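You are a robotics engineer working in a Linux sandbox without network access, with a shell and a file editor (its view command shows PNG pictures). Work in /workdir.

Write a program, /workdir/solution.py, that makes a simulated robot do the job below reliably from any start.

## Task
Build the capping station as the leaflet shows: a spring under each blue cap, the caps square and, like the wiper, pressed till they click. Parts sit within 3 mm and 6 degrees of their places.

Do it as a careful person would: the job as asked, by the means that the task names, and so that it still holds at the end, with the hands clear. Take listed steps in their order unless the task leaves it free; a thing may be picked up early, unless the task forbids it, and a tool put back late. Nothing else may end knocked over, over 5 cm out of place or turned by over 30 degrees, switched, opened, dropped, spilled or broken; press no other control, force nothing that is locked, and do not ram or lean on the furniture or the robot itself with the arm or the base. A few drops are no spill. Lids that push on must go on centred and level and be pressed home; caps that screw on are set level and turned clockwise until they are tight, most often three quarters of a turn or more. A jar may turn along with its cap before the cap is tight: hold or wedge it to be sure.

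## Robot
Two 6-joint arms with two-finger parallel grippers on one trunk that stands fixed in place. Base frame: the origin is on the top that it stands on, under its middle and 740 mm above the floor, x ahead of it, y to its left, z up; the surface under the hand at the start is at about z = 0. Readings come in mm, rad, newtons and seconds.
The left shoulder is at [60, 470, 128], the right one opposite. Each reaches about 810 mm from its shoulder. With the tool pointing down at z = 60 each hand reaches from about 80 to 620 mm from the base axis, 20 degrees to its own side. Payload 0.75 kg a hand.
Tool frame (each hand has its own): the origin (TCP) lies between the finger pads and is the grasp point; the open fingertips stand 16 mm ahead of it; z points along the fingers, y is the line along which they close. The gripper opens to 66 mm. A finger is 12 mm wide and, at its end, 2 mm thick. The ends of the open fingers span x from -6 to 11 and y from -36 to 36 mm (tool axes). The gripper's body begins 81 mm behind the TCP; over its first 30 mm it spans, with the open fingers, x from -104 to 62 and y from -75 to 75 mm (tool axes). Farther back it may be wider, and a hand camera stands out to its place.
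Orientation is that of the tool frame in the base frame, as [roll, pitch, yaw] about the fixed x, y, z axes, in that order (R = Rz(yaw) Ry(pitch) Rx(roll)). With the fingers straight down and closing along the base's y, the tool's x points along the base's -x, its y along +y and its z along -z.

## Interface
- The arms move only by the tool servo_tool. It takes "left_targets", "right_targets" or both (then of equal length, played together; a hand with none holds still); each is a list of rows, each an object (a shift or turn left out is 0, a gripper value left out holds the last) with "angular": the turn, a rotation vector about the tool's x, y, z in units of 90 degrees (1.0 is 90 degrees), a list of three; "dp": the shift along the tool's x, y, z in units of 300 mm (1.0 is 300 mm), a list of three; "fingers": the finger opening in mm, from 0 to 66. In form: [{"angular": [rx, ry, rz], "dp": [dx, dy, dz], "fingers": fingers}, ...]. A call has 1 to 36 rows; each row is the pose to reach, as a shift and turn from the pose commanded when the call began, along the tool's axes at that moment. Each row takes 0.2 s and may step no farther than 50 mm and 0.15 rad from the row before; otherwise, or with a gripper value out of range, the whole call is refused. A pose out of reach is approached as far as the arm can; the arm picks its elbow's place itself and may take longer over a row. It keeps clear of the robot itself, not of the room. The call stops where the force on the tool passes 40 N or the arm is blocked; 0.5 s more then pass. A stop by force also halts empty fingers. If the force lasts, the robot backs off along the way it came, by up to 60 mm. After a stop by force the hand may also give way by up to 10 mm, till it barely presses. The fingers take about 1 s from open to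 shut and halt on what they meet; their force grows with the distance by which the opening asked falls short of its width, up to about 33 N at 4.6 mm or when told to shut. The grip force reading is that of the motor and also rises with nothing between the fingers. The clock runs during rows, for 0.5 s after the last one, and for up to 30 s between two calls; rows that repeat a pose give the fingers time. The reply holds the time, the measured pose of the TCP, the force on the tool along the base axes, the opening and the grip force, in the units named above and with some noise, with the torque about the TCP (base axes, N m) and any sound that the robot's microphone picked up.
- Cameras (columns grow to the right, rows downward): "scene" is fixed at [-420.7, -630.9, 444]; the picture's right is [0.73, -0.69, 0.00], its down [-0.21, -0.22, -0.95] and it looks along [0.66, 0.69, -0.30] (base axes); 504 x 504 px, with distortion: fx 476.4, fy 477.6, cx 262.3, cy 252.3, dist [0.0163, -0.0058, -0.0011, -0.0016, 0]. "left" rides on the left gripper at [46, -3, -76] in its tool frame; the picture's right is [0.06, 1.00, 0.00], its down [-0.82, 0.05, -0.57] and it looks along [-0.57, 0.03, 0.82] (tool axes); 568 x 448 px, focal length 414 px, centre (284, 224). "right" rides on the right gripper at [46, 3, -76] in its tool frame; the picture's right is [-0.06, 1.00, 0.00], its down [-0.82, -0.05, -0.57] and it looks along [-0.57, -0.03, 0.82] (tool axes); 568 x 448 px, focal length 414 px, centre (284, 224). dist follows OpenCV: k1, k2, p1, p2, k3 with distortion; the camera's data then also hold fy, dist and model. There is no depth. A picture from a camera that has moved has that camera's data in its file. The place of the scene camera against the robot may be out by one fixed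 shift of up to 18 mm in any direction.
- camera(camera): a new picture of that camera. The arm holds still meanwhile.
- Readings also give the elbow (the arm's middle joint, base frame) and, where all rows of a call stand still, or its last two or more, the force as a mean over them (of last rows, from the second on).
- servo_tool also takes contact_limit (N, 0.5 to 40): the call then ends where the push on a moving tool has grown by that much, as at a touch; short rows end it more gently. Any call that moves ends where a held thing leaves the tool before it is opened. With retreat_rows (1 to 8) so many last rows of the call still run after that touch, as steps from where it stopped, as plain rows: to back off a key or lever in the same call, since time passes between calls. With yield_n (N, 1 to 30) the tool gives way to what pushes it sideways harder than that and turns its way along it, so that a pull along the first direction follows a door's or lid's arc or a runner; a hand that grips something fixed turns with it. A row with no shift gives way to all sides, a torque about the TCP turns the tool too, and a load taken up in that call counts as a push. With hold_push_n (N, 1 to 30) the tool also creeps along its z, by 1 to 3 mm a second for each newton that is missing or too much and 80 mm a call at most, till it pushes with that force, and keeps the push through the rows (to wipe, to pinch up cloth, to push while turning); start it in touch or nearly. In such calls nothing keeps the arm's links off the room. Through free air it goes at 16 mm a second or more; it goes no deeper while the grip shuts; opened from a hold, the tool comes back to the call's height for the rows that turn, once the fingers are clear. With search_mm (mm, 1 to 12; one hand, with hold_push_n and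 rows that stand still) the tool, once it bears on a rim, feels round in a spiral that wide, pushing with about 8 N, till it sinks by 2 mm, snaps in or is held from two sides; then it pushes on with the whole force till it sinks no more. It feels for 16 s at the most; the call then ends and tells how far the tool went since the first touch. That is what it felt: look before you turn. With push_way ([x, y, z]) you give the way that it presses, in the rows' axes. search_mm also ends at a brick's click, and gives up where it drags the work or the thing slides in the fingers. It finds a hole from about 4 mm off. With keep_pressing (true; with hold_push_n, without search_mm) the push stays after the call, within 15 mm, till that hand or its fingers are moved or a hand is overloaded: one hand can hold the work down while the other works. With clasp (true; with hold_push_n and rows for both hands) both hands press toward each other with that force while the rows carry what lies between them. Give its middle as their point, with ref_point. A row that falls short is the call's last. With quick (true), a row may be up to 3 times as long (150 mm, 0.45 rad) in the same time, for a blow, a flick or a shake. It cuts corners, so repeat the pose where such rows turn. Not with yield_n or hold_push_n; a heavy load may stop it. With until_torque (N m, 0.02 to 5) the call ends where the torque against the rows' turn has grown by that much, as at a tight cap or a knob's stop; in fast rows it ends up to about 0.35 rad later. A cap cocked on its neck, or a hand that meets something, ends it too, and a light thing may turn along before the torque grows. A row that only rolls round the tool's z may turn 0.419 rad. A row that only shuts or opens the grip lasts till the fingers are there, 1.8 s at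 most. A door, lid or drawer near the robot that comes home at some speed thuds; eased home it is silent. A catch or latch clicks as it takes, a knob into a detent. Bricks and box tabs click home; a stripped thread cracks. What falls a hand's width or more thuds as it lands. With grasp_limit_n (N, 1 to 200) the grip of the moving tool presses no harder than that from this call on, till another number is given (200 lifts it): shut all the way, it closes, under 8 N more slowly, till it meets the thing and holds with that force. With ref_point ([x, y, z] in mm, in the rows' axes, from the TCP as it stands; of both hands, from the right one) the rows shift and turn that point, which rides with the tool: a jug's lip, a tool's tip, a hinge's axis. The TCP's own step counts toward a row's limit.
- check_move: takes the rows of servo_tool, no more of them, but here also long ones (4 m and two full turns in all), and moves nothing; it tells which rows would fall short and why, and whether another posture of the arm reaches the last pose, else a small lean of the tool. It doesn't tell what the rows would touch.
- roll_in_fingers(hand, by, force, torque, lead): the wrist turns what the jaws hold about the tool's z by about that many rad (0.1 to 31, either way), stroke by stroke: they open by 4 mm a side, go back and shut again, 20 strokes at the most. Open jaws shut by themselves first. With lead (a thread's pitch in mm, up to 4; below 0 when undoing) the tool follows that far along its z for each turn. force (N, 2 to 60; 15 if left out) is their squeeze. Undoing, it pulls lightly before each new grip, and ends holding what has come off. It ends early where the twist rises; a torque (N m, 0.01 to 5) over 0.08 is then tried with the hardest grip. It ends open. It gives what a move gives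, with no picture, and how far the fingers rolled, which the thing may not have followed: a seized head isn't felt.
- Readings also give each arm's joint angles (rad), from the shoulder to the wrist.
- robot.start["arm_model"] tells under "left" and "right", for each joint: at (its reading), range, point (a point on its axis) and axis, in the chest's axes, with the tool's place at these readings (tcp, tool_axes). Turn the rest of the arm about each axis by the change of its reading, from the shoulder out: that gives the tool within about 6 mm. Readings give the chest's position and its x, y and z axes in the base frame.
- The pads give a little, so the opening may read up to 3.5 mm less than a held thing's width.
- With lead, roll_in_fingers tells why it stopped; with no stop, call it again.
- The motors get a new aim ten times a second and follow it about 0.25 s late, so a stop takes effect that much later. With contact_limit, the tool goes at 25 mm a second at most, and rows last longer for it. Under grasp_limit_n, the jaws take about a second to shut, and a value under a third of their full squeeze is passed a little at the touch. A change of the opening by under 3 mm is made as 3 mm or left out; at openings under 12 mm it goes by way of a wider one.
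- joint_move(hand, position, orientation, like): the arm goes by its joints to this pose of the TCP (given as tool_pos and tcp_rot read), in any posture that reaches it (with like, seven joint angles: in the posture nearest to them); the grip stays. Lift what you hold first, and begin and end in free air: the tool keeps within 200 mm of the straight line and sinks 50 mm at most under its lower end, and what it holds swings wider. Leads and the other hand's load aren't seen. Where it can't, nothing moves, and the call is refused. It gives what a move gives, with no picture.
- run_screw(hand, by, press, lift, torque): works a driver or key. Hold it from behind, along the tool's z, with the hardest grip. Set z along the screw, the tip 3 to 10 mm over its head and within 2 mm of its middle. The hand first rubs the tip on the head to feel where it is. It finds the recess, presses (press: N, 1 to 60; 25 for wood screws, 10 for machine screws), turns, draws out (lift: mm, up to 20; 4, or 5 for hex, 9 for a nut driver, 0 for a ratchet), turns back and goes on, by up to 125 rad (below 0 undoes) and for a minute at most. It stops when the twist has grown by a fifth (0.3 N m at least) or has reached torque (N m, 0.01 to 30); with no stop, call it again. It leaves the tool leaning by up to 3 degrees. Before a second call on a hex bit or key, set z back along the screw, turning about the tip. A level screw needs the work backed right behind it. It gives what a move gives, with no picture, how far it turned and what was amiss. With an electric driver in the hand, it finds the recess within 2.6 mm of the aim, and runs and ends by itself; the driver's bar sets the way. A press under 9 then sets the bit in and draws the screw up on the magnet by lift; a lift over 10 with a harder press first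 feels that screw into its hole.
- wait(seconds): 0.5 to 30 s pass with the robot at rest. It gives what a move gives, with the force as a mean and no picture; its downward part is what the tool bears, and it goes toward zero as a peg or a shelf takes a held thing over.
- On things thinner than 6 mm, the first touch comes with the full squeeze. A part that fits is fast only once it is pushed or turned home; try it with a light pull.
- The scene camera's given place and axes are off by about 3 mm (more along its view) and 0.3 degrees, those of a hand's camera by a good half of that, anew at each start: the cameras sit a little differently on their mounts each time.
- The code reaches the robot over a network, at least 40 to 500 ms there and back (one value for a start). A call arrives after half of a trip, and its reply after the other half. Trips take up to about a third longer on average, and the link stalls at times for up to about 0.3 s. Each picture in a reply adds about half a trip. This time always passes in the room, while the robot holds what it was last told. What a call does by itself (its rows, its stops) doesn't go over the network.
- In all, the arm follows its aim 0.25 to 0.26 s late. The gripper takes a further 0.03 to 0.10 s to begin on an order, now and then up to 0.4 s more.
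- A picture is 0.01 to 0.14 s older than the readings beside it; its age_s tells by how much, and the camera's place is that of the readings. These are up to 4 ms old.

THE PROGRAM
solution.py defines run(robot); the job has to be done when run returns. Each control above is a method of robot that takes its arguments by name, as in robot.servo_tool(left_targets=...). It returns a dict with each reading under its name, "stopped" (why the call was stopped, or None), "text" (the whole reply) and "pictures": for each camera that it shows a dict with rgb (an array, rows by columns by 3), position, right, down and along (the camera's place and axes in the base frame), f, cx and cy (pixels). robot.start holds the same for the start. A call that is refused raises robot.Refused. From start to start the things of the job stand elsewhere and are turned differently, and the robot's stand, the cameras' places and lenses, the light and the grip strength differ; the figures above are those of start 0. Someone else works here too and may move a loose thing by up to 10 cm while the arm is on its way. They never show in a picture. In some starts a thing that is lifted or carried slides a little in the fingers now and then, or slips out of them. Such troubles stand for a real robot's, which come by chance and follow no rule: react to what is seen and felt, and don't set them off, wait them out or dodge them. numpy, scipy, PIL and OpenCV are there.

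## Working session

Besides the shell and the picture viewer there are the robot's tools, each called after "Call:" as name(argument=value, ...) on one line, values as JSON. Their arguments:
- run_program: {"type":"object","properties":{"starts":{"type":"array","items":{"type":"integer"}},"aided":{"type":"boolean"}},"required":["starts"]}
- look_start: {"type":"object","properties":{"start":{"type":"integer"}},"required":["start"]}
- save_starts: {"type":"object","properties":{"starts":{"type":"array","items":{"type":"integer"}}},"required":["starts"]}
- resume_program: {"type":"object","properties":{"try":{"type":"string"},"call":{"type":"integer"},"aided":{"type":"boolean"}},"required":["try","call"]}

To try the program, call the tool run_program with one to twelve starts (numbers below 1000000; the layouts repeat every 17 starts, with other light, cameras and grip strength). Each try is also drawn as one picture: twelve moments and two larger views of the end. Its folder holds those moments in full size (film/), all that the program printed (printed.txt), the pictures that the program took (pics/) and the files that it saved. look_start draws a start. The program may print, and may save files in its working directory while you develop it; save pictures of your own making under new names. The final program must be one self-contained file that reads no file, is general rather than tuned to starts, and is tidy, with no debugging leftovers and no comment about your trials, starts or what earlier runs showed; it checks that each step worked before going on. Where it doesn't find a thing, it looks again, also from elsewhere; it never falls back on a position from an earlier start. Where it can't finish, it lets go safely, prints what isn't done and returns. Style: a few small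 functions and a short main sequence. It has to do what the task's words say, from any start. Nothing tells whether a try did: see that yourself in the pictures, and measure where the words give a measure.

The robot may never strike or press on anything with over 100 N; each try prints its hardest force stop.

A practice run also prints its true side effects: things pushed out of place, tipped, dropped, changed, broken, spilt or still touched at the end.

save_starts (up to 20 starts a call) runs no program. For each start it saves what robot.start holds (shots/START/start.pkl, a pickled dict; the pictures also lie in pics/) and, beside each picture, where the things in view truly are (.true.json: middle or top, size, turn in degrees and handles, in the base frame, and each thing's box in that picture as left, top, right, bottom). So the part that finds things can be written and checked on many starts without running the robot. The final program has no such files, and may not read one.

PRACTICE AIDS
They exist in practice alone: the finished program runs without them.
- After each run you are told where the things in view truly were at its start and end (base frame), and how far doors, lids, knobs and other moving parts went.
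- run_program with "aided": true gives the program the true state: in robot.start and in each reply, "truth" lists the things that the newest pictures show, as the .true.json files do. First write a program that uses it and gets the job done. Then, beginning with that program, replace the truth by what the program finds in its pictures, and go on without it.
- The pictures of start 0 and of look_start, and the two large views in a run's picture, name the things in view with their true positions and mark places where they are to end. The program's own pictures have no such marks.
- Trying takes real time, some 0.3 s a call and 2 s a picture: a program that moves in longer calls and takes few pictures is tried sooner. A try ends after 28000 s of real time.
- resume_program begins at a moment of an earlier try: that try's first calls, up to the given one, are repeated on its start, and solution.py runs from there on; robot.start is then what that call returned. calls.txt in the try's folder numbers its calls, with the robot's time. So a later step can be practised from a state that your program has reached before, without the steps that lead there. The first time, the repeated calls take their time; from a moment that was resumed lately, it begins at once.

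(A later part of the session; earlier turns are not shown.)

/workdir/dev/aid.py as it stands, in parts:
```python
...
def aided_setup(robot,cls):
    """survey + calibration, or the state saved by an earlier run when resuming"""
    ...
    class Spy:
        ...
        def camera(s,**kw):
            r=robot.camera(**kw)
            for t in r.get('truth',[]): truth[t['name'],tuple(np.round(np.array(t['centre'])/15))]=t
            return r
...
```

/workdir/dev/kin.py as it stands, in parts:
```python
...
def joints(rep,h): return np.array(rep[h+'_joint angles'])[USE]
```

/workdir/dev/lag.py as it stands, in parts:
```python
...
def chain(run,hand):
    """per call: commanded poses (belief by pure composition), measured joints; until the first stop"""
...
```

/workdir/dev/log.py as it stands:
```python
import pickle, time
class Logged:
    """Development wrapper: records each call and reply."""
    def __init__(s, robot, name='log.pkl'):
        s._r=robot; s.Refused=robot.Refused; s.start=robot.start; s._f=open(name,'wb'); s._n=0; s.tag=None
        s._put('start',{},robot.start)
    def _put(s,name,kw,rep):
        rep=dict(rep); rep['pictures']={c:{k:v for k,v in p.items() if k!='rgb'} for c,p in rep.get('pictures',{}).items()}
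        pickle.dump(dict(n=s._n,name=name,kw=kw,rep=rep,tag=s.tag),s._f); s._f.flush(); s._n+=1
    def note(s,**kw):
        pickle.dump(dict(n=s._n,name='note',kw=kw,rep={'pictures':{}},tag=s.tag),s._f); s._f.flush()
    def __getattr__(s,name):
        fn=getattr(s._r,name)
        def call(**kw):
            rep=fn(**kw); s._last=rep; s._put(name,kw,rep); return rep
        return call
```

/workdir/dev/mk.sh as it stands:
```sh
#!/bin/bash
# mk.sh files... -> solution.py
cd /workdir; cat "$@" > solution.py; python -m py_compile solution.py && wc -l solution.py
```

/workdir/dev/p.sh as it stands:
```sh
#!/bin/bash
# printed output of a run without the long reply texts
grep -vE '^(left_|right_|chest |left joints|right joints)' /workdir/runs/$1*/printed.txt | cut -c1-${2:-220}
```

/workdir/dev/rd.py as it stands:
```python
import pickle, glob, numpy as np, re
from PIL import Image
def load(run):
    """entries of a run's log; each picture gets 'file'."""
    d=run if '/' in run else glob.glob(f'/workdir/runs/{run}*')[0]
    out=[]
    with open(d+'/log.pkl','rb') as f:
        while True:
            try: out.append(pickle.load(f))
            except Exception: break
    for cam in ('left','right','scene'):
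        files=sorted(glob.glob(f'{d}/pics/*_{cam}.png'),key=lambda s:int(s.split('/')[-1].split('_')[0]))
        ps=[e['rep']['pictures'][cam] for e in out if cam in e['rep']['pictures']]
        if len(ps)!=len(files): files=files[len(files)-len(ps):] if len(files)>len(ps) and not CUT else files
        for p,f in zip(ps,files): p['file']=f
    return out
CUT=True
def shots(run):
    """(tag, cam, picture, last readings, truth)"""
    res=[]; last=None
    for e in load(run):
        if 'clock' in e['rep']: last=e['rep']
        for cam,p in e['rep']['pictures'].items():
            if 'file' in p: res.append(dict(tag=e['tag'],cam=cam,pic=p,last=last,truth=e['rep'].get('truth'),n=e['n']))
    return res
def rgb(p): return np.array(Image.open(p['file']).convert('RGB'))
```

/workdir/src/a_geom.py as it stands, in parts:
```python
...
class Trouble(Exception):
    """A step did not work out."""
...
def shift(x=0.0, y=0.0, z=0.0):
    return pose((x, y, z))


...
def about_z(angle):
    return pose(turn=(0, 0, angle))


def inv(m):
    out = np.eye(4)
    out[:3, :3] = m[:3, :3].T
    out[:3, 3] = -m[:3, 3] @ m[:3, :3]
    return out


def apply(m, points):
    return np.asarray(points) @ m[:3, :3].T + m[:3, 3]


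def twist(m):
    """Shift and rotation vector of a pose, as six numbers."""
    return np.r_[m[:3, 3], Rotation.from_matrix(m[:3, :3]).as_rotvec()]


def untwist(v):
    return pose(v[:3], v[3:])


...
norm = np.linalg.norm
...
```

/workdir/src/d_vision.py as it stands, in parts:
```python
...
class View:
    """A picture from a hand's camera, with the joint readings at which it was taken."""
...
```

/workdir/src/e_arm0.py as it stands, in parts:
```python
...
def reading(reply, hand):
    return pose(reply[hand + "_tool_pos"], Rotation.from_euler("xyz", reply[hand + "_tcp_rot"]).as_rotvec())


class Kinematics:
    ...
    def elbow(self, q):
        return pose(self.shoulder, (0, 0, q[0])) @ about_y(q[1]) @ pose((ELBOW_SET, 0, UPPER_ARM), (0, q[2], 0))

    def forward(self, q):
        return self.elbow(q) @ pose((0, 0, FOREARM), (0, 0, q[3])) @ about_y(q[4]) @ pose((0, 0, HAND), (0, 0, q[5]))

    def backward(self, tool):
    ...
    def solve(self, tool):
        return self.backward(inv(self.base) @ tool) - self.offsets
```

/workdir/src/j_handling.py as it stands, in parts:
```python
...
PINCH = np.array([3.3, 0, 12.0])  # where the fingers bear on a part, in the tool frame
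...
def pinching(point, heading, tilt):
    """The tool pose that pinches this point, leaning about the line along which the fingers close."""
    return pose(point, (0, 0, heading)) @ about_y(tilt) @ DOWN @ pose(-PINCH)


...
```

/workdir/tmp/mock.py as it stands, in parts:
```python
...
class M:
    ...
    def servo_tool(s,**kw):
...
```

```bash
cd /workdir && cat > src/e_arm1.py <<'E'


SLACK = np.array([4.5, 12, 10, 3.5, 4, 6]) / 1000  # how far each joint trails its aim, by friction


class Arm(Kinematics):
    """An arm in motion. Its play tells how much of each joint's slack is taken up, and which way."""

    def __init__(self, robot, hand):
        super().__init__(robot.start, hand)
        self.robot, self.held, self.tint = robot, None, np.zeros(2)
        self.read(robot.start)
        self.aim, self.play = self.joints, np.zeros(6)
        self.read(robot.joint_move(hand=hand, position=robot.start[hand + "_tool_pos"],
                                   orientation=robot.start[hand + "_tcp_rot"]))

    def read(self, reply):
        self.joints = self.backward(reading(reply, self.hand))
        self.opening = reply[self.hand + "_opening"]
        self.force = np.array(reply[self.hand + "_wrist_force"])
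        self.text = reply["text"]

    @property
    def now(self):
        return self.tool(self.joints)

    def look(self):
        return View(self, self.robot.camera(camera=self.hand)["pictures"][self.hand]["rgb"])

    def send(self, aims, fingers=None, **options):
        """Gives the joints these aims, one a row."""
        for first in range(0, len(aims), 36):
            part, base = aims[first:first + 36], inv(self.forward(self.aim))
            steps = [twist(base @ self.forward(aim)) for aim in part]
            rows = [dict(dp=list(s[:3] / 300), angular=list(s[3:] / (np.pi / 2))) for s in steps]
            if fingers is not None:
                rows[0]["fingers"] = float(fingers)
            reply = self.robot.servo_tool(**{self.hand + "_targets": rows}, **options)
            self.read(reply)
            if reply["stopped"]:
                self.aim, self.play = self.joints, np.zeros(6)
                raise Trouble(reply["stopped"])
            for aim in part:
                self.aim, self.play = aim, (self.play + aim - self.aim).clip(-SLACK, SLACK)

    def aim_for(self, joints, way):
        """The aim that takes the joints to these positions if they get there turning this way (1 or -1)."""
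        return joints + (self.aim - self.joints - self.play) + way * SLACK

    def rows(self, start, end, pace):
        """Joint positions from start to end, at most about pace mm apart and gentle at both ends."""
        a, b = self.forward(start), self.forward(end)
        turn = abs(end - start)[[0, 3, 5]].sum() + abs((end - start)[[1, 2, 4]].sum())
        count = int(1.6 * max(norm(a[:3, 3] - b[:3, 3]) * (1 + 0.1 * abs(end[0] - start[0])) / pace, turn / 0.13)) + 2
        return [start + (end - start) * (1 - np.cos(np.pi * i / count)) / 2 for i in range(1, count + 1)]

    def follow(self, path, fingers=None, pace=40):
        """Goes through free air along these joint positions."""
        last = path[-1] - ([self.joints] + path)[-2]
        stops = [self.aim] + path[:-1] + [path[-1] + SLACK * np.clip(last / (4 * SLACK), -1, 0.6)]
        self.send([row for a, b in zip(stops, stops[1:]) for row in self.rows(a, b, pace)], fingers)

    def glide(self, tool, step=3.0):
        """Goes along a straight line. Joints that have to turn round take up their slack first."""
        start, move = self.now, twist(inv(self.now) @ tool)
        count = int(max(norm(move[:3]) / step, norm(move[3:]) / 0.05)) + 1
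        path = [self.solve(start @ untwist(move * i / count)) for i in range(1, count + 1)]
        way = np.clip((path[-1] - self.joints) / 0.002, -1, 1)
        self.send([self.aim_for(joints, way) for joints in path])

    def settle(self, tool, point, tolerance):
        """Brings a point of the tool to rest exactly, with the slack taken up for going on along the fingers."""
        goal = self.solve(tool)
        way = np.where(self.solve(tool @ shift(z=5)) - goal < -0.002, -1, 1)
        aim = self.aim_for(goal, way)
        for attempt in range(6):
            back = aim - way * (2.5 * SLACK + 0.004)
            self.send(self.rows(self.aim, back, 12) + [back] + list(np.linspace(back, aim, 8)[1:]))
            miss = apply(self.now, point) - apply(tool, point)
            print("   settle", miss, (self.joints - goal) * 1000, (self.aim - self.joints) * 1000)
            if norm(miss * (1, 1, 0.4)) < tolerance:
                return
            aim = aim + (goal - self.joints) / (1 + 0.4 * attempt)

    def fingers(self, opening):
        self.send([self.aim], opening)
E
cat > dev/exp8.py <<'E'
def run(robot):
    robot=Logged(robot); c=aided_setup(robot,Hands); rng=np.random.default_rng(0); robot.tag='test'
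    for arm in c.arms:
        print(arm.hand); spot=apply(c.room.plate.pose,(14,-44,10))
        for k in range(4):
            tool=pinching(spot+(0,0,70)+rng.uniform(-20,20,3),np.pi/2*(1 if k%2 else -1) if arm.hand=='x' else -arm.side*np.pi/2+rng.uniform(-1,1),0)
            c.move(arm,arm.solve(shift(z=25)@tool),0); print('  moved',apply(arm.now,PINCH)-apply(shift(z=25)@tool,PINCH),(arm.aim-arm.joints)*1000)
            arm.settle(tool,PINCH,0); p0=apply(arm.now,PINCH); out=[]
            for i in range(4):
                if k%2: arm.glide(shift(z=-2.5)@arm.now,1.3)
                else: arm.send([arm.aim+[0,.0025,0,0,0,0],arm.aim+[0,.005,0,0,0,0]])
                out.append(apply(about_z(-arm.joints[0]),apply(arm.now,PINCH)-p0))
            print('  down','glide' if k%2 else 'j2',np.ravel(out))
        tool=pinching(spot+(0,0,12),-arm.side*np.pi/2,0); c.move(arm,arm.solve(shift(z=25)@tool),0); arm.settle(tool,PINCH,1)
        def show(t): print('  ',t,'F',apply(about_z(-arm.joints[0]),arm.force),'p',apply(about_z(-arm.joints[0]),apply(arm.now,(3.3,0,17.3))-spot),'dq',(arm.joints-q0)*1000,'lag',(arm.aim-arm.joints)*1000)
        q0=arm.joints; show('free')
        for i in range(3): arm.glide(shift(z=-3)@arm.now,1.3); show('down')
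        q0=arm.joints; a0=arm.aim; print(np.degrees(q0))
        for name,d in(('j2',[0,1,0,0,0,0]),('j2+.5j3',[0,1,.5,0,0,0]),('j2+j3',[0,1,1,0,0,0])):
            for n in(.007,.014,.021):
                try: arm.send([a0+n*np.array(d)]*2); show(name)
                except Trouble as e: print(e)
            arm.send([a0]*2); show('back')
        arm.glide(shift(z=40)@arm.now,5); show('up')
E
sed -i 's/^            for t in r.get/            for t in r.get/' dev/aid.py; dev/mk.sh src/*.py dev/log.py dev/aid.py dev/exp8.py
```

```text
886 solution.py
```

Call:
run_program(starts=[17], aided=true)

```text
start 17: the program ran to its end; ended at 441 s after 196 calls; force stops 0; side effects: none; picture: runs/013_start17/film.png
truly, at the start (base frame, mm): lift gear middle [144.0, -7.0, 11.0], turned -115.0 degrees; waste ink pad middle [435.0, 43.0, 17.0], turned -146.0 degrees; spittoon funnel middle [127.0, 322.0, 15.0], turned 64.0 degrees; cap sled middle [84.0, 102.0, 17.0], turned -99.0 degrees; cap spring middle [264.0, 204.0, 8.0], turned 101.0 degrees; cap spring middle [255.0, -128.0, 8.0], turned -20.0 degrees; cap spring middle [423.0, -57.0, 8.0], turned 28.0 degrees; cap spring middle [365.0, -93.0, 8.0], turned 170.0 degrees; nozzle wiper middle [342.0, 280.0, 16.0], turned 140.0 degrees; nozzle cap middle [288.0, -259.0, 9.0], turned 89.0 degrees; nozzle cap middle [427.0, -114.0, 9.0], turned 60.0 degrees; nozzle cap middle [507.0, -270.0, 9.0], turned 34.0 degrees; nozzle cap middle [222.0, -195.0, 9.0], turned -78.0 degrees; peg strip middle [375.0, -255.0, 8.0], turned -90.0 degrees; station leaflet middle [619.0, 59.0, 133.0], turned -87.0 degrees
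truly, at the end (base frame, mm): lift gear middle [144.0, -7.0, 11.0], turned -115.0 degrees; waste ink pad middle [435.0, 43.0, 17.0], turned -146.0 degrees; spittoon funnel middle [127.0, 322.0, 15.0], turned 64.0 degrees; cap spring middle [264.0, 204.0, 8.0], turned 101.0 degrees; cap spring middle [255.0, -128.0, 8.0], turned -20.0 degrees; cap spring middle [423.0, -57.0, 8.0], turned 28.0 degrees; cap spring middle [365.0, -93.0, 8.0], turned 170.0 degrees; nozzle cap middle [288.0, -259.0, 9.0], turned 89.0 degrees; nozzle cap middle [427.0, -114.0, 9.0], turned 60.0 degrees; nozzle cap middle [507.0, -270.0, 9.0], turned 34.0 degrees; nozzle cap middle [222.0, -195.0, 9.0], turned -78.0 degrees; peg strip middle [375.0, -255.0, 8.0], turned -90.0 degrees; station leaflet middle [619.0, 59.0, 133.0], turned -87.0 degrees
 [ 6.87 -5.7  -7.65  0.79  6.63  4.56]
   settle [ 0.11 -0.73 -0.89] [ 0.61  1.27  0.92 -3.63  0.8   0.49] [ 6.26 -6.97 -8.57  4.41  5.83  4.07]
   free F [-2.45 -1.16  1.3 ] p [-0.59 -0.47  5.81] dq [0. 0. 0. 0. 0. 0.] lag [ 6.26 -6.97 -8.57  4.41  5.83  4.07]
   down F [ 0.83 -0.45  0.9 ] p [-0.53 -0.14  3.59] dq [ 0.21  5.08 -1.2   1.23 -1.22 -0.5 ] lag [ 1.8  -8.23 -3.56 -0.24 -0.59 -1.45]
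   down F [-0.12 -0.19  1.6 ] p [-0.56  0.16  0.86] dq [  0.37   7.02   5.01   2.54 -11.37  -0.11] lag [ 1.64 -6.3  -6.04 -1.54  1.97 -1.88]
   down F [-1.07 -0.14  7.2 ] p [-0.89 -0.   -1.91] dq [  0.37  10.91   7.9    2.   -16.29  -0.56] lag [ 1.64 -6.26 -5.31 -0.99 -0.66 -1.47]
[ 60.49  35.56  75.1    7.98  68.53 -25.08]
   j2 F [-3.24 -0.57  8.9 ] p [-0.94  0.09 -2.01] dq [ 0.17 -0.04  0.43  0.02 -0.41  0.11] lag [ 1.47  0.78 -5.74 -1.01 -0.26 -1.58]
   j2 F [-4.37 -0.4  11.6 ] p [-0.85  0.14 -2.01] dq [ 0.27  0.26 -0.11  0.01 -0.19  0.25] lag [ 1.37  7.48 -5.21 -1.   -0.48 -1.71]
   j2 F [-4.71  0.21 13.  ] p [-0.86  0.09 -1.98] dq [ 0.56  1.48 -2.39 -0.96  2.63  1.25] lag [ 1.07 13.26 -2.93 -0.03 -3.29 -2.72]
   back F [-1.17  0.03  4.4 ] p [-0.9  -0.05 -1.88] dq [ 0.29  1.22 -2.28 -0.96  2.81  1.01] lag [ 1.34 -7.48 -3.03 -0.03 -3.47 -2.47]
   j2+.5j3 F [ 0.02 -0.45 11.2 ] p [-0.86  0.09 -1.98] dq [ 0.56  1.48 -2.39 -0.96  2.63  1.25] lag [ 1.07 -0.74  0.57 -0.03 -3.29 -2.72]
   j2+.5j3 F [-3.75 -0.28 12.1 ] p [-0.85  0.14 -2.01] dq [ 0.27  0.26 -0.11  0.01 -0.19  0.25] lag [ 1.37  7.48  1.79 -1.   -0.48 -1.71]
   j2+.5j3 F [-5.19 -0.17 15.6 ] p [-0.91  0.17 -2.08] dq [ 0.73  1.53 -2.12 -0.93  2.42  0.38] lag [ 0.91 13.21  7.3  -0.06 -3.08 -1.84]
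   back F [-1.33 -0.29  4.1 ] p [-0.9  -0.05 -1.88] dq [ 0.29  1.31 -2.44 -0.96  3.01  0.02] lag [ 1.35 -7.57 -2.88 -0.03 -3.67 -1.48]
   j2+j3 F [-1.02 -0.23  9.  ] p [-0.86  0.09 -1.98] dq [ 0.56  1.57 -2.54 -0.95  2.83  0.26] lag [ 1.08 -0.83  4.23 -0.04 -3.49 -1.73]
   j2+j3 F [-0.99  0.13 12.5 ] p [-0.87  0.13 -2.11] dq [ 0.46 -2.31  4.83 -0.46 -6.11 -0.04] lag [ 1.18 10.04  3.86 -0.54  5.44 -1.43]
   j2+j3 F [ 2.88 -0.21 18.1 ] p [-0.8   0.15 -2.1 ] dq [  0.9   -4.09   7.97  -1.43 -10.15   0.37] lag [ 0.74 18.83  7.72  0.44  9.49 -1.83]
   back F [-3.82  0.25  3.7 ] p [-0.92 -0.05 -1.88] dq [ 0.48 -1.48  2.54 -1.44 -2.86  0.76] lag [ 1.15 -4.78 -7.85  0.45  2.2  -2.23]
   up F [ 1.22  0.69 -1.7 ] p [-7.62 -0.8  21.73] dq [ -1.22 -20.15 -46.14  -1.37 108.43   2.55] lag [ -0.67 -35.55 -17.31  -0.71   3.49  -3.4 ]
```

```bash
cd /workdir && dev/p.sh 013 | head -84 | sed 's/  */ /g' | cut -c1-170; python - <<'E'
import sys; sys.path.insert(0,'/workdir/dev')
import rd
L=rd.load('013'); print(L[1]['kw'],L[1]['rep']['text'][-300:]); print([(e['n'],e['rep']['text'][-200:]) for e in L if 'short' in e['rep']['text']][:5])
E
```

```text
left
 moved [ -1.64 1.5 -11.98] [ -2.15 -7.11 -23.92 -5.33 4.2 8.85]
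 settle [ 0.47 1.6 -1.64] [1.23 2.95 0.14 2.01 4.85 0.76] [ 5.62 -10.06 -4.06 -0.34 -0.65 8.09]
 settle [ 0.19 0.16 -0.02] [ 0.06 -2.87 5.34 0.99 -4.88 1.64] [ 5.56 -7.18 -9.41 -1.33 4.23 6.45]
 settle [-0.34 0.55 -0.5 ] [-0.01 1.72 -1.48 -0.37 4.21 1.62] [ 5.59 -9.72 -6.4 -0.68 -1.37 5.3 ]
 settle [ 0.23 -0.79 1.58] [-1.27 -3.15 0.52 2.74 -3.42 2.83] [ 6.86 -5.81 -7.57 -3.59 3.92 3.19]
 settle [-0.52 2.82 -3.85] [ 2.33 5.08 3.67 -2.71 7.21 -2.27] [ 3.83 -12.61 -10.96 0.62 -5.15 7. ]
 settle [ 0.43 -0.47 1.12] [ 1.31 -3.06 1.86 -2.45 -4.11 -0.95] [ 3.96 -6.42 -10.57 1.4 3.4 6.55]
 down j2 [ -0.83 0.54 -2.82 -1.95 0.82 -6.18 -1.48 1.16 -8.85 -3.57 0.55 -13.97]
 moved [ -1.57 2.88 -15.7 ] [ 2.64 -33.25 -11.62 0.8 5.75 -3.02]
 settle [ 1.16 -2.51 1.92] [ -0.08 2.53 -10.99 -0.35 -1.05 2.79] [ 2.72 -11.78 -0.63 1.15 -1.2 6.19]
 settle [-1.47 -0.62 1.7 ] [-4.06 -5.62 4.23 2.64 -3.2 0.53] [ 6.78 -6.16 -4.86 -1.49 2. 5.66]
 settle [-0.65 0.81 -1.5 ] [ -0.24 -5.49 14.77 -0.44 -11.01 -0.82] [ 5.85 -2.28 -18.42 -0.29 12.1 6.63]
 settle [1.04 0.82 1.63] [ 2.26 -1.4 -2.93 0.51 4.84 2.69] [ 3.49 -3.31 -8.93 -0.99 2.37 3.58]
 settle [ 0.02 -0.84 -0.57] [ -0.51 6.88 -10.31 -0.47 6.76 -0.07] [ 5.23 -10.96 -0.22 -0.25 -1.76 5.12]
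 settle [ 0.54 0.39 -0.31] [ 1.41 -2.79 5.99 -0.46 -5.79 1.55] [ 3.51 -3.93 -12.56 -0.07 8.2 3.53]
 down glide [-0.46 0.02 -0.39 0.25 -0.17 -3.21 0.58 -0.23 -3.43 0.91 -0.08 -4.86]
 moved [ -1.05 2.62 -14.06] [ -3.85 -30.54 -24.85 -1.66 6.34 9.51]
 settle [ 0.18 -0.67 0.09] [ 0.44 -1.19 1.78 -1.71 -5.05 0.68] [ 4.72 -5.34 -6.62 0.05 3.39 8.84]
 settle [-0.21 -0.32 0.93] [-0.5 0.2 -3.47 -0.28 3.01 -0.61] [ 5.22 -5.54 -3.15 0.33 0.38 9.45]
 settle [-0.18 0.34 -1.21] [-0.93 1.78 0.98 2.21 0.4 -0.98] [ 6.01 -7.26 -5.12 -1.95 0.84 10.26]
 settle [-0.26 -0.3 -0.23] [-1.8 0.92 -0.83 2.72 0.05 -2.06] [ 7.4 -7.39 -3.86 -3.69 0.97 11.88]
 settle [ 0.1 -0.89 0.2 ] [-0.25 -1.04 1.15 -0.77 -5.06 6.85] [ 6.67 -5.85 -5.47 -1.44 6.05 3.91]
 settle [ 0.26 -0.2 0.52] [ 0.86 1.57 -4.51 -1.42 3.47 -1.11] [ 5.65 -8.06 -0.25 -0.49 -0.53 9.23]
 down j2 [ -0.88 0.11 -2.28 -3.62 0.65 -8.74 -2.67 0.94 -10.25 -2.4 1.13 -13.62]
 moved [ 0.39 2.02 -12.33] [ -4.41 -13.31 -13. -0.01 -1.1 -2.47]
 settle [-0.38 0.86 -2.09] [ 0.44 -0.04 7.08 -1.14 -2.06 6.24] [ 4.14 -13.27 -0.09 1.12 -7.04 3.3 ]
 settle [-0.45 1.17 -1.16] [-0.53 -3.6 10.66 1.84 -3.39 -3.65] [ 4.68 -9.68 -10.74 -0.71 -3.64 6.95]
 settle [ 0.87 -1.87 0.97] [ 0.4 -5.42 6.89 -1.15 -15.13 3.86] [ 4.12 -5.28 -14.59 0.96 10.51 2.04]
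 settle [-0.99 -0.06 1.9 ] [-0.04 -7.58 7.8 -4.24 -4.13 1.32] [ 4.34 -0.11 -19.32 4.69 7.93 2.44]
 settle [-0.98 0.34 -2.83] [-2.08 8.03 -5.54 1.98 7.02 -3.46] [ 6.4 -12.28 -9.53 0.39 -1.35 6.62]
 settle [ 0.71 0.59 -2.15] [ 0.97 6.63 -5.19 1.64 4.64 -0.47] [ 4.15 -13.96 -7.75 -0.02 -1.67 4.96]
 down glide [ 1.37 -0.57 -0.98 1.35 -0.56 -4.88 1.8 -0.56 -5.08 1.66 -0.37 -7.58]
 settle [ 1.01 -1.14 2.7 ] [ 1.26 -2.18 -5.26 -1.09 1.15 -4.59] [ 5.05 -7.19 -3.58 -0.17 2.58 7.96]
 settle [-0.75 1.07 -2.76] [-0.63 5.13 0.07 0.4 3.45 4.25] [ 5.68 -12.32 -3.65 -0.57 -0.87 3.7 ]
 settle [-0.27 -0.52 0.91] [-0.5 -4.03 4.29 -0.91 -5.44 -1.03] [ 6. -6.82 -7.91 0.46 5.56 5.95]
 free F [0.31 0.41 1.4 ] p [ 0.38 -0.47 7.61] dq [0. 0. 0. 0. 0. 0.] lag [ 6. -6.82 -7.91 0.46 5.56 5.95]
 down F [1.38 0.11 1.4 ] p [ 0.12 -0.46 4.53] dq [-0.29 3.75 3.64 0.72 -5.55 -0.16] lag [ 1.73 -7.46 -7.01 -3.78 3.46 0.17]
 down F [ 0.82 -1.29 1.3 ] p [ 0.3 -0.34 3.42] dq [ 0.12 4.92 5.28 0.21 -9.21 1.57] lag [ 1.32 -5.44 -4.26 -3.27 -0.47 -1.58]
 down F [ 1.39 -0.11 0.8 ] p [ 0.83 -0.48 -0.09] dq [ -0.55 8.44 10.82 1.25 -21.03 -0.83] lag [ 1.98 -5.73 -5.46 -4.31 3.78 0.83]
[-64.25 43.15 61.57 -3.14 73.2 23.27]
 j2 F [1.25 0.29 7.2 ] p [ 0.32 -0.28 -1.48] dq [ 0.81 1.8 1.45 -1.18 -0.58 1.25] lag [ 1.18 -0.54 -6.91 -3.14 4.36 -0.42]
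 j2 F [-1.43 0.03 8.8 ] p [ 0.37 -0.41 -1.48] dq [ 0.56 1.99 1.1 -1.17 -0.43 0.99] lag [ 1.42 6.27 -6.55 -3.15 4.21 -0.16]
 j2 F [-3.94 0.13 9.7 ] p [ 0.3 -0.41 -1.56] dq [ 0.82 4.99 -4.18 -1.81 5.4 1.2 ] lag [ 1.16 10.28 -1.28 -2.5 -1.63 -0.37]
 back F [-0.81 0.17 2.6 ] p [ 0.34 -0.32 -1.46] dq [ 0.99 5.06 -4.65 -1.81 5.82 1.34] lag [ 1. -10.79 -0.8 -2.5 -2.04 -0.51]
 j2+.5j3 F [2.46 0.03 9.7 ] p [ 0.32 -0.35 -1.57] dq [ 1.67 5.82 -5.66 -3.74 6.9 2.56] lag [ 0.31 -4.55 3.71 -0.57 -3.13 -1.72]
 j2+.5j3 F [ 2.96 -0.54 12.4 ] p [ 0.37 -0.34 -1.58] dq [ 1.27 3.67 -1.66 -2.67 2.4 2.03] lag [ 0.71 4.59 3.2 -1.64 1.38 -1.2 ]
 j2+.5j3 F [-0.89 -0.01 12.1 ] p [ 0.33 -0.43 -1.58] dq [ 1.1 3.49 -1.33 -2.67 2.23 1.88] lag [ 0.88 11.77 6.37 -1.64 1.54 -1.04]
 back F [-1.15 -0.78 2.6 ] p [ 0.28 -0.3 -1.48] dq [ 1.35 3.19 -1.11 -2.68 2.33 2.12] lag [ 0.63 -8.93 -4.34 -1.63 1.44 -1.29]
 j2+j3 F [-0.62 -0.37 7.3 ] p [ 0.37 -0.34 -1.48] dq [ 1.27 3.56 -1.8 -2.67 2.65 2.02] lag [ 0.71 -2.3 3.35 -1.64 1.13 -1.19]
 j2+j3 F [ 5.94 0.34 12. ] p [ 0.35 -0.46 -1.51] dq [ 1.38 1.89 1.37 -3.53 -0.68 2.54] lag [ 0.6 6.37 7.17 -0.78 4.46 -1.71]
 j2+j3 F [ 4.95 0.82 15.1 ] p [ 0.35 -0.46 -1.61] dq [ 1.38 2. 1.52 -3.53 -0.93 2.56] lag [ 0.6 13.26 14.03 -0.78 4.71 -1.73]
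 back F [-5.81 -0.08 1. ] p [-1.52 -0.93 -1.63] dq [ 0.87 3.49 -1.07 -4.56 10.37 1.91] lag [ 1.11 -9.23 -4.39 0.25 -6.59 -1.08]
 up F [ 0.14 -0.62 -2.6 ] p [-7.23 -0.53 20. ] dq [ 1.81 -7.21 -54.22 -4.93 111.97 2.46] lag [ 1.09 -38.03 -20.4 1.11 5.47 -3.99]
right
 moved [ 0.94 -1.07 -10.7 ] [ 5.46 -9.94 -16.63 1.1 4.4 -3.27]
 settle [-1.61 -2.27 0.31] [ 2.07 -4.34 6.58 -3.61 5.77 5.12] [ 3.39 -5.6 -3.21 4.7 -1.38 3.61]
 settle [ 0.03 0.15 -0.87] [-1.9 -0.06 3.1 4.95 -4.6 -0.18] [ 5.29 -5.54 -6.31 -0.25 3.22 3.8 ]
 settle [ 0.81 -0.82 0.34] [-1.01 -2.14 2.58 -2.83 -1.15 1.03] [ 5.76 -3.42 -8. 4. 3.06 2.71]
 settle [ 0.38 -1.19 -1.58] [-1.18 -0.62 6.49 -1.34 -4.01 0.08] [ 6.49 -3.75 -13.34 4.08 6.56 3.09]
 settle [-0.1 1.12 -0.31] [ 0.29 6.63 -10.49 2.31 7.18 -1.81] [ 5.55 -10.71 0.69 1.04 -2.81 4.94]
 settle [ 0.66 -0.23 0.19] [-0.98 0.21 -0.97 -0.92 0.64 0.84] [ 6.72 -6.84 -4.8 3.38 0.97 2.99]
 down j2 [ -0.6 0.69 -3.66 -1.45 0.78 -7.53 -0.93 0.78 -8.04 -2.04 0.93 -11.41]
 moved [ 0.25 -2.42 -13.63] [ 4.8 -37.77 1.46 0.52 1.01 -9.37]
 settle [1.21 0.82 2.12] [-2.38 -6.53 3.51 2.02 -9.31 -7.54] [ 7.18 -7.24 -2.05 1.03 2.32 10.17]
 settle [-1.35 -0.64 -0.34] [ 0.9 -2.96 6.02 2.41 -1.92 2.7 ] [ 6.28 -4.28 -8.07 -1.38 4.24 7.47]
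 settle [ 0.5 -0.16 -0.62] [-0.32 4.31 -4.94 -1.78 5.3 1.48] [ 6.85 -9.44 -1.41 1.09 -1.61 6.76]
 settle [-0.18 -0.73 -0.93] [ 0. 4.54 -4.23 -0.71 8.2 -1.36] [ 6.71 -12.06 0.63 1.01 -7.45 8.78]
 settle [-0.65 -0.06 0.28] [ 2.61 -6.86 10.29 -3.36 -10.75 1.51] [ 4.1 -2.72 -11.97 3.98 7.77 6.53]
 settle [ 0.2 -0.74 0.05] [-0.87 0.23 -0.51 -0.44 3.38 1.37] [ 6.58 -7.18 -5.13 2.35 -2.22 6.08]
 down glide [ 0.13 0.11 -1.92 0.92 0.14 -3.93 0.75 0.32 -7.33 0.98 0.18 -10.94]
 moved [ -0.86 -1.71 -10.69] [ -4.27 -8.56 -19.53 -1.35 4.61 -7.76]
 settle [ 0.77 0.12 -2.36] [-0.59 6.17 -2.41 -1.41 -0.16 3.95] [ 5.32 -14.73 2.88 2.69 -3.22 0.29]
 settle [-0.32 -0.73 1.23] [-1.1 -7.5 8.48 2.29 -5.4 -9.64] [ 6.42 -7.22 -5.6 0.4 2.18 9.93]
 settle [-0.29 -1.54 -1.55] [-0.53 0.53 4.39 -0.88 1.64 3.78] [ 6.64 -9.89 -7.57 1.94 -1.01 3.4 ]
 settle [ 0.65 -0. 1.73] [-1.97 -5.11 2.81 1.88 -4.14 -2.06] [ 8.37 -4.55 -8.43 -0.34 3.86 7.14]
 settle [-0.77 1.05 -0.21] [ 1.33 -0.63 1.7 2.43 -4.66 -0.34] [ 5.97 -6.71 -8.6 -1.74 6.26 6.36]
 settle [-0.22 0.84 0.98] [ 1.34 0.35 -3.92 -0.46 1.57 6.71] [ 5.45 -7.44 -3.63 0.22 1.83 -0.56]
 down j2 [ -0.87 0.28 -3.15 -1.42 0.08 -6.72 -2.64 0.04 -8.88 -2.9 0.07 -12.02]
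 moved [ -1.89 -1.27 -11.2 ] [ -3.08 -12.24 -14.43 0.41 -0.23 1.92]
 settle [ 1.11 -1.17 -1.41] [ -1.12 -6.2 15.46 -4.33 -15.09 -7.99] [ 5.52 -6.04 -9.89 4.73 6.86 9.91]
 settle [-1.49 -0.86 -1.98] [-0.24 6.91 -5.08 4.9 11.67 8.85] [ 5.76 -12.94 -4.81 -0.17 -4.81 1.06]
 settle [0.94 0.81 1.45] [-2.19 -3.49 1.13 3.18 -6.11 -6.23] [ 7.88 -7.48 -7.39 -1.95 4.64 9.82]
 settle [0.8 1.02 1.65] [ 1.46 -1.34 -3.32 -4.73 -1.77 -2.51] [ 5.44 -7.69 -3.56 4.19 3.7 9.57]
{'hand': 'left', 'position': [349.4, 43.4, 219.5], 'orientation': [3.122, -0.014, 3.135]} e: [1.2, 1.0, 0.6]
right_moment: [-0.04, 0.04, 0.01]
right_opening: 65.9
right_finger_force: 0.0
right_joint angles: [0.677, 0.007, 0.0, 1.431, 0.003, 1.721, 0.672]
right_elbow: [107.9, -431.0, 428.0]
chest position: [-0.1, -0.1, 128.0]
chest axes: [[1.0, 0.0, 0.0], [0.0, 1.0, 0.0], [0.0, 0.0, 1.0]]
[]
```

```bash
cd /workdir && cat > tmp/t20.py <<'E'
import sys; sys.path.insert(0,'/workdir/dev')
from lag import *
np.set_printoptions(precision=1,suppress=True,linewidth=200,formatter={'float':lambda x:f'{x:5.1f}'})
L=rd.load('013'); reps={e['n']:e['rep'] for e in L}; h='right'
k,B0,C=chain('013',h); C=[c for c in C if c['tag']=='test']
for c in C[1:34]:
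    A=np.array([k.backward(p) for p in c['P']]); qr=np.delete(reps[c['n']][h+'_joint angles'],2); e=twist(inv(c['P'][-1])@k.forward(c['q']))*[1,1,1,1e3,1e3,1e3]
    print(f"{c['n']:3d} {len(A)-1:2d} t={reps[c['n']]['clock']}",'lagIK',(A[-1]-c['q'])*1000,'lagJ',(A[-1]-qr)*1000,'elbow',np.array(reps[c['n']][h+'_elbow'])-k.elbow(A[-1])[:3,3])
E
python tmp/t20.py
```

```text
134 23 t=316.0 lagIK [  5.5  -9.9 -16.6   1.1   4.4  -3.3] lagJ [  5.0  -9.7 -17.0   2.3   3.2  -3.4] elbow [  2.0   1.1  -2.2]
135 11 t=318.7 lagIK [  3.4  -5.6  -3.2   4.7  -1.4   3.6] lagJ [  3.3  -6.1  -1.5   5.5  -1.3   4.0] elbow [  1.7   1.0  -1.5]
136 13 t=321.9 lagIK [  5.3  -5.5  -6.3  -0.2   3.2   3.8] lagJ [  6.3  -4.8  -7.1  -1.9   2.9   5.9] elbow [  1.7   0.6  -1.5]
137 13 t=325.1 lagIK [  5.8  -3.4  -8.0   4.0   3.1   2.7] lagJ [  5.6  -4.8  -7.3   3.5   1.2   4.0] elbow [  2.2   0.3  -0.5]
138 13 t=328.4 lagIK [  6.5  -3.7 -13.3   4.1   6.6   3.1] lagJ [  6.2  -3.6 -11.8   5.1   4.8   3.5] elbow [  2.1  -0.0  -1.2]
139 13 t=331.5 lagIK [  5.6 -10.7   0.7   1.0  -2.8   4.9] lagJ [  4.7 -10.3   0.3   2.7  -3.3   5.4] elbow [  2.1   1.1  -2.1]
140 13 t=334.7 lagIK [  6.7  -6.8  -4.8   3.4   1.0   3.0] lagJ [  6.6  -7.8  -3.7   4.8  -1.1   2.1] elbow [  2.3   0.4  -1.7]
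141  2 t=335.7 lagIK [  5.1  -9.0  -4.8   3.7   0.3   0.3] lagJ [  4.6  -7.8  -7.7   2.8   2.9   2.1] elbow [  2.0   0.4  -1.9]
142  2 t=336.7 lagIK [  5.1 -11.0  -5.9   3.0  -0.3   1.5] lagJ [  4.6  -9.8  -7.7   2.8   0.9   1.1] elbow [  2.1   1.7  -1.7]
143  2 t=337.6 lagIK [  5.1  -5.6  -8.2   3.0   5.0   0.2] lagJ [  4.6  -4.8  -9.7   2.8   5.9   1.1] elbow [  1.8   0.6  -1.6]
144  2 t=338.6 lagIK [  4.9  -6.3 -10.0   2.3   3.7   1.1] lagJ [  4.6  -6.8  -9.7   2.8   2.9   1.1] elbow [  1.1   0.6  -1.6]
145  7 t=340.6 lagIK [  4.8 -37.8   1.5   0.5   1.0  -9.4] lagJ [  4.3 -37.8   0.4   0.3   1.5  -8.5] elbow [  5.0   7.5  -7.2]
146 11 t=343.4 lagIK [  7.2  -7.2  -2.1   1.0   2.3  10.2] lagJ [  7.1  -8.1   0.0   2.6   0.3   9.8] elbow [  2.3   0.9  -1.6]
147 13 t=346.6 lagIK [  6.3  -4.3  -8.1  -1.4   4.2   7.5] lagJ [  5.4  -5.5  -7.5   0.6   2.7   7.3] elbow [  1.8   0.2  -1.2]
148 13 t=349.7 lagIK [  6.9  -9.4  -1.4   1.1  -1.6   6.8] lagJ [  6.8 -10.4  -0.8   1.8  -3.0   7.4] elbow [  2.6   2.0  -2.0]
149 13 t=352.9 lagIK [  6.7 -12.1   0.6   1.0  -7.5   8.8] lagJ [  7.0 -12.8  -0.0   0.8  -6.9   9.6] elbow [  2.9   2.5  -2.4]
150 13 t=356.1 lagIK [  4.1  -2.7 -12.0   4.0   7.8   6.5] lagJ [  3.0  -2.9 -12.1   5.2   6.4   7.2] elbow [  1.0   0.8  -0.8]
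151 13 t=359.2 lagIK [  6.6  -7.2  -5.1   2.4  -2.2   6.1] lagJ [  6.0  -7.3  -5.1   2.4  -3.5   7.6] elbow [  1.8   1.2  -1.2]
152  2 t=360.2 lagIK [  2.4  -7.7  -2.3  -2.0  -5.2   1.0] lagJ [  1.7  -6.2  -1.9  -1.0  -5.7   1.5] elbow [  0.9   1.3  -1.6]
153  2 t=361.2 lagIK [  2.4  -8.9   1.4  -2.1  -6.3   0.7] lagJ [  1.7  -8.0   1.1  -2.0  -5.9   1.5] elbow [  1.4   1.7  -1.4]
154  2 t=362.2 lagIK [  2.1 -10.2   0.5  -2.5  -5.5   1.7] lagJ [  1.7 -10.9   1.1  -2.0  -6.1   1.5] elbow [  1.4   2.5  -1.8]
155  2 t=363.1 lagIK [  2.3  -8.8  -5.7  -2.6   3.6   1.8] lagJ [  1.7  -8.7  -6.0  -2.0   2.8   1.5] elbow [  1.2   2.0  -1.4]
156 11 t=365.9 lagIK [ -4.3  -8.6 -19.5  -1.3   4.6  -7.8] lagJ [ -3.3  -7.9 -21.0  -0.2   4.4  -6.1] elbow [  0.7   1.7  -1.5]
157 11 t=368.8 lagIK [  5.3 -14.7   2.9   2.7  -3.2   0.3] lagJ [  4.6 -13.8   3.2   1.6  -3.9   1.8] elbow [  3.0   3.1  -2.8]
158 13 t=372.0 lagIK [  6.4  -7.2  -5.6   0.4   2.2   9.9] lagJ [  5.2  -8.0  -3.4  -0.0   1.3   9.8] elbow [  1.8   1.1  -1.9]
159 13 t=375.1 lagIK [  6.6  -9.9  -7.6   1.9  -1.0   3.4] lagJ [  6.0 -11.6  -5.5   1.3  -1.8   4.7] elbow [  2.1   1.9  -1.7]
160 13 t=378.3 lagIK [  8.4  -4.5  -8.4  -0.3   3.9   7.1] lagJ [  8.2  -4.9  -7.9   0.8   4.2   7.6] elbow [  2.3  -0.0  -0.7]
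161 13 t=381.6 lagIK [  6.0  -6.7  -8.6  -1.7   6.3   6.4] lagJ [  6.1  -7.6  -8.2  -0.0   6.1   5.6] elbow [  1.2   1.4  -1.3]
162 13 t=384.8 lagIK [  5.4  -7.4  -3.6   0.2   1.8  -0.6] lagJ [  5.6  -7.3  -2.8   2.0   2.9  -0.3] elbow [  2.1   1.4  -1.4]
163  2 t=385.8 lagIK [  4.3  -5.2  -9.6   1.2   5.4  -0.6] lagJ [  5.6  -4.3  -9.8   2.0   5.9  -0.3] elbow [  1.3   0.3  -1.1]
164  2 t=386.7 lagIK [  4.5  -7.8  -8.9   1.5   2.9   0.4] lagJ [  5.6  -6.3  -9.8   2.0   3.9   1.7] elbow [  1.9   1.5  -1.3]
165  2 t=387.7 lagIK [  4.2  -7.1  -9.0   1.9  -2.0   1.6] lagJ [  3.6  -6.3  -9.8   2.0  -1.1   1.7] elbow [  1.4   1.3  -1.2]
166  2 t=388.7 lagIK [  4.9  -7.0 -11.3  -0.1   0.4   2.6] lagJ [  3.6  -6.3  -9.8   2.0  -1.1   1.7] elbow [  1.7   1.3  -1.2]
```

```bash
cd /workdir && wc -l src/*.py dev/*.py && ls
```

```text
   64 src/a_geom.py
  107 src/b_shapes.py
   60 src/c_parts.py
  182 src/d_vision.py
   46 src/e_arm0.py
   86 src/e_arm1.py
   62 src/f_calib.py
   66 src/g_room.py
   71 src/i_station0.py
   78 src/j_handling.py
   24 dev/aid.py
   11 dev/armx.py
   38 dev/ba_finger.py
   19 dev/ba_part.py
   52 dev/ba_plate.py
   24 dev/base0.py
   12 dev/cal0.py
   28 dev/cal1.py
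   64 dev/dv.py
   42 dev/exp1.py
   36 dev/exp2.py
   30 dev/exp3.py
   28 dev/exp4.py
    5 dev/exp5.py
   31 dev/exp6.py
   54 dev/exp7.py
   24 dev/exp8.py
   37 dev/kin.py
   22 dev/lag.py
   16 dev/log.py
   26 dev/rd.py
  105 dev/vis0.py
 1550 total
__pycache__
dev
pics
runs
shots
solution.py
src
start0
tmp
```

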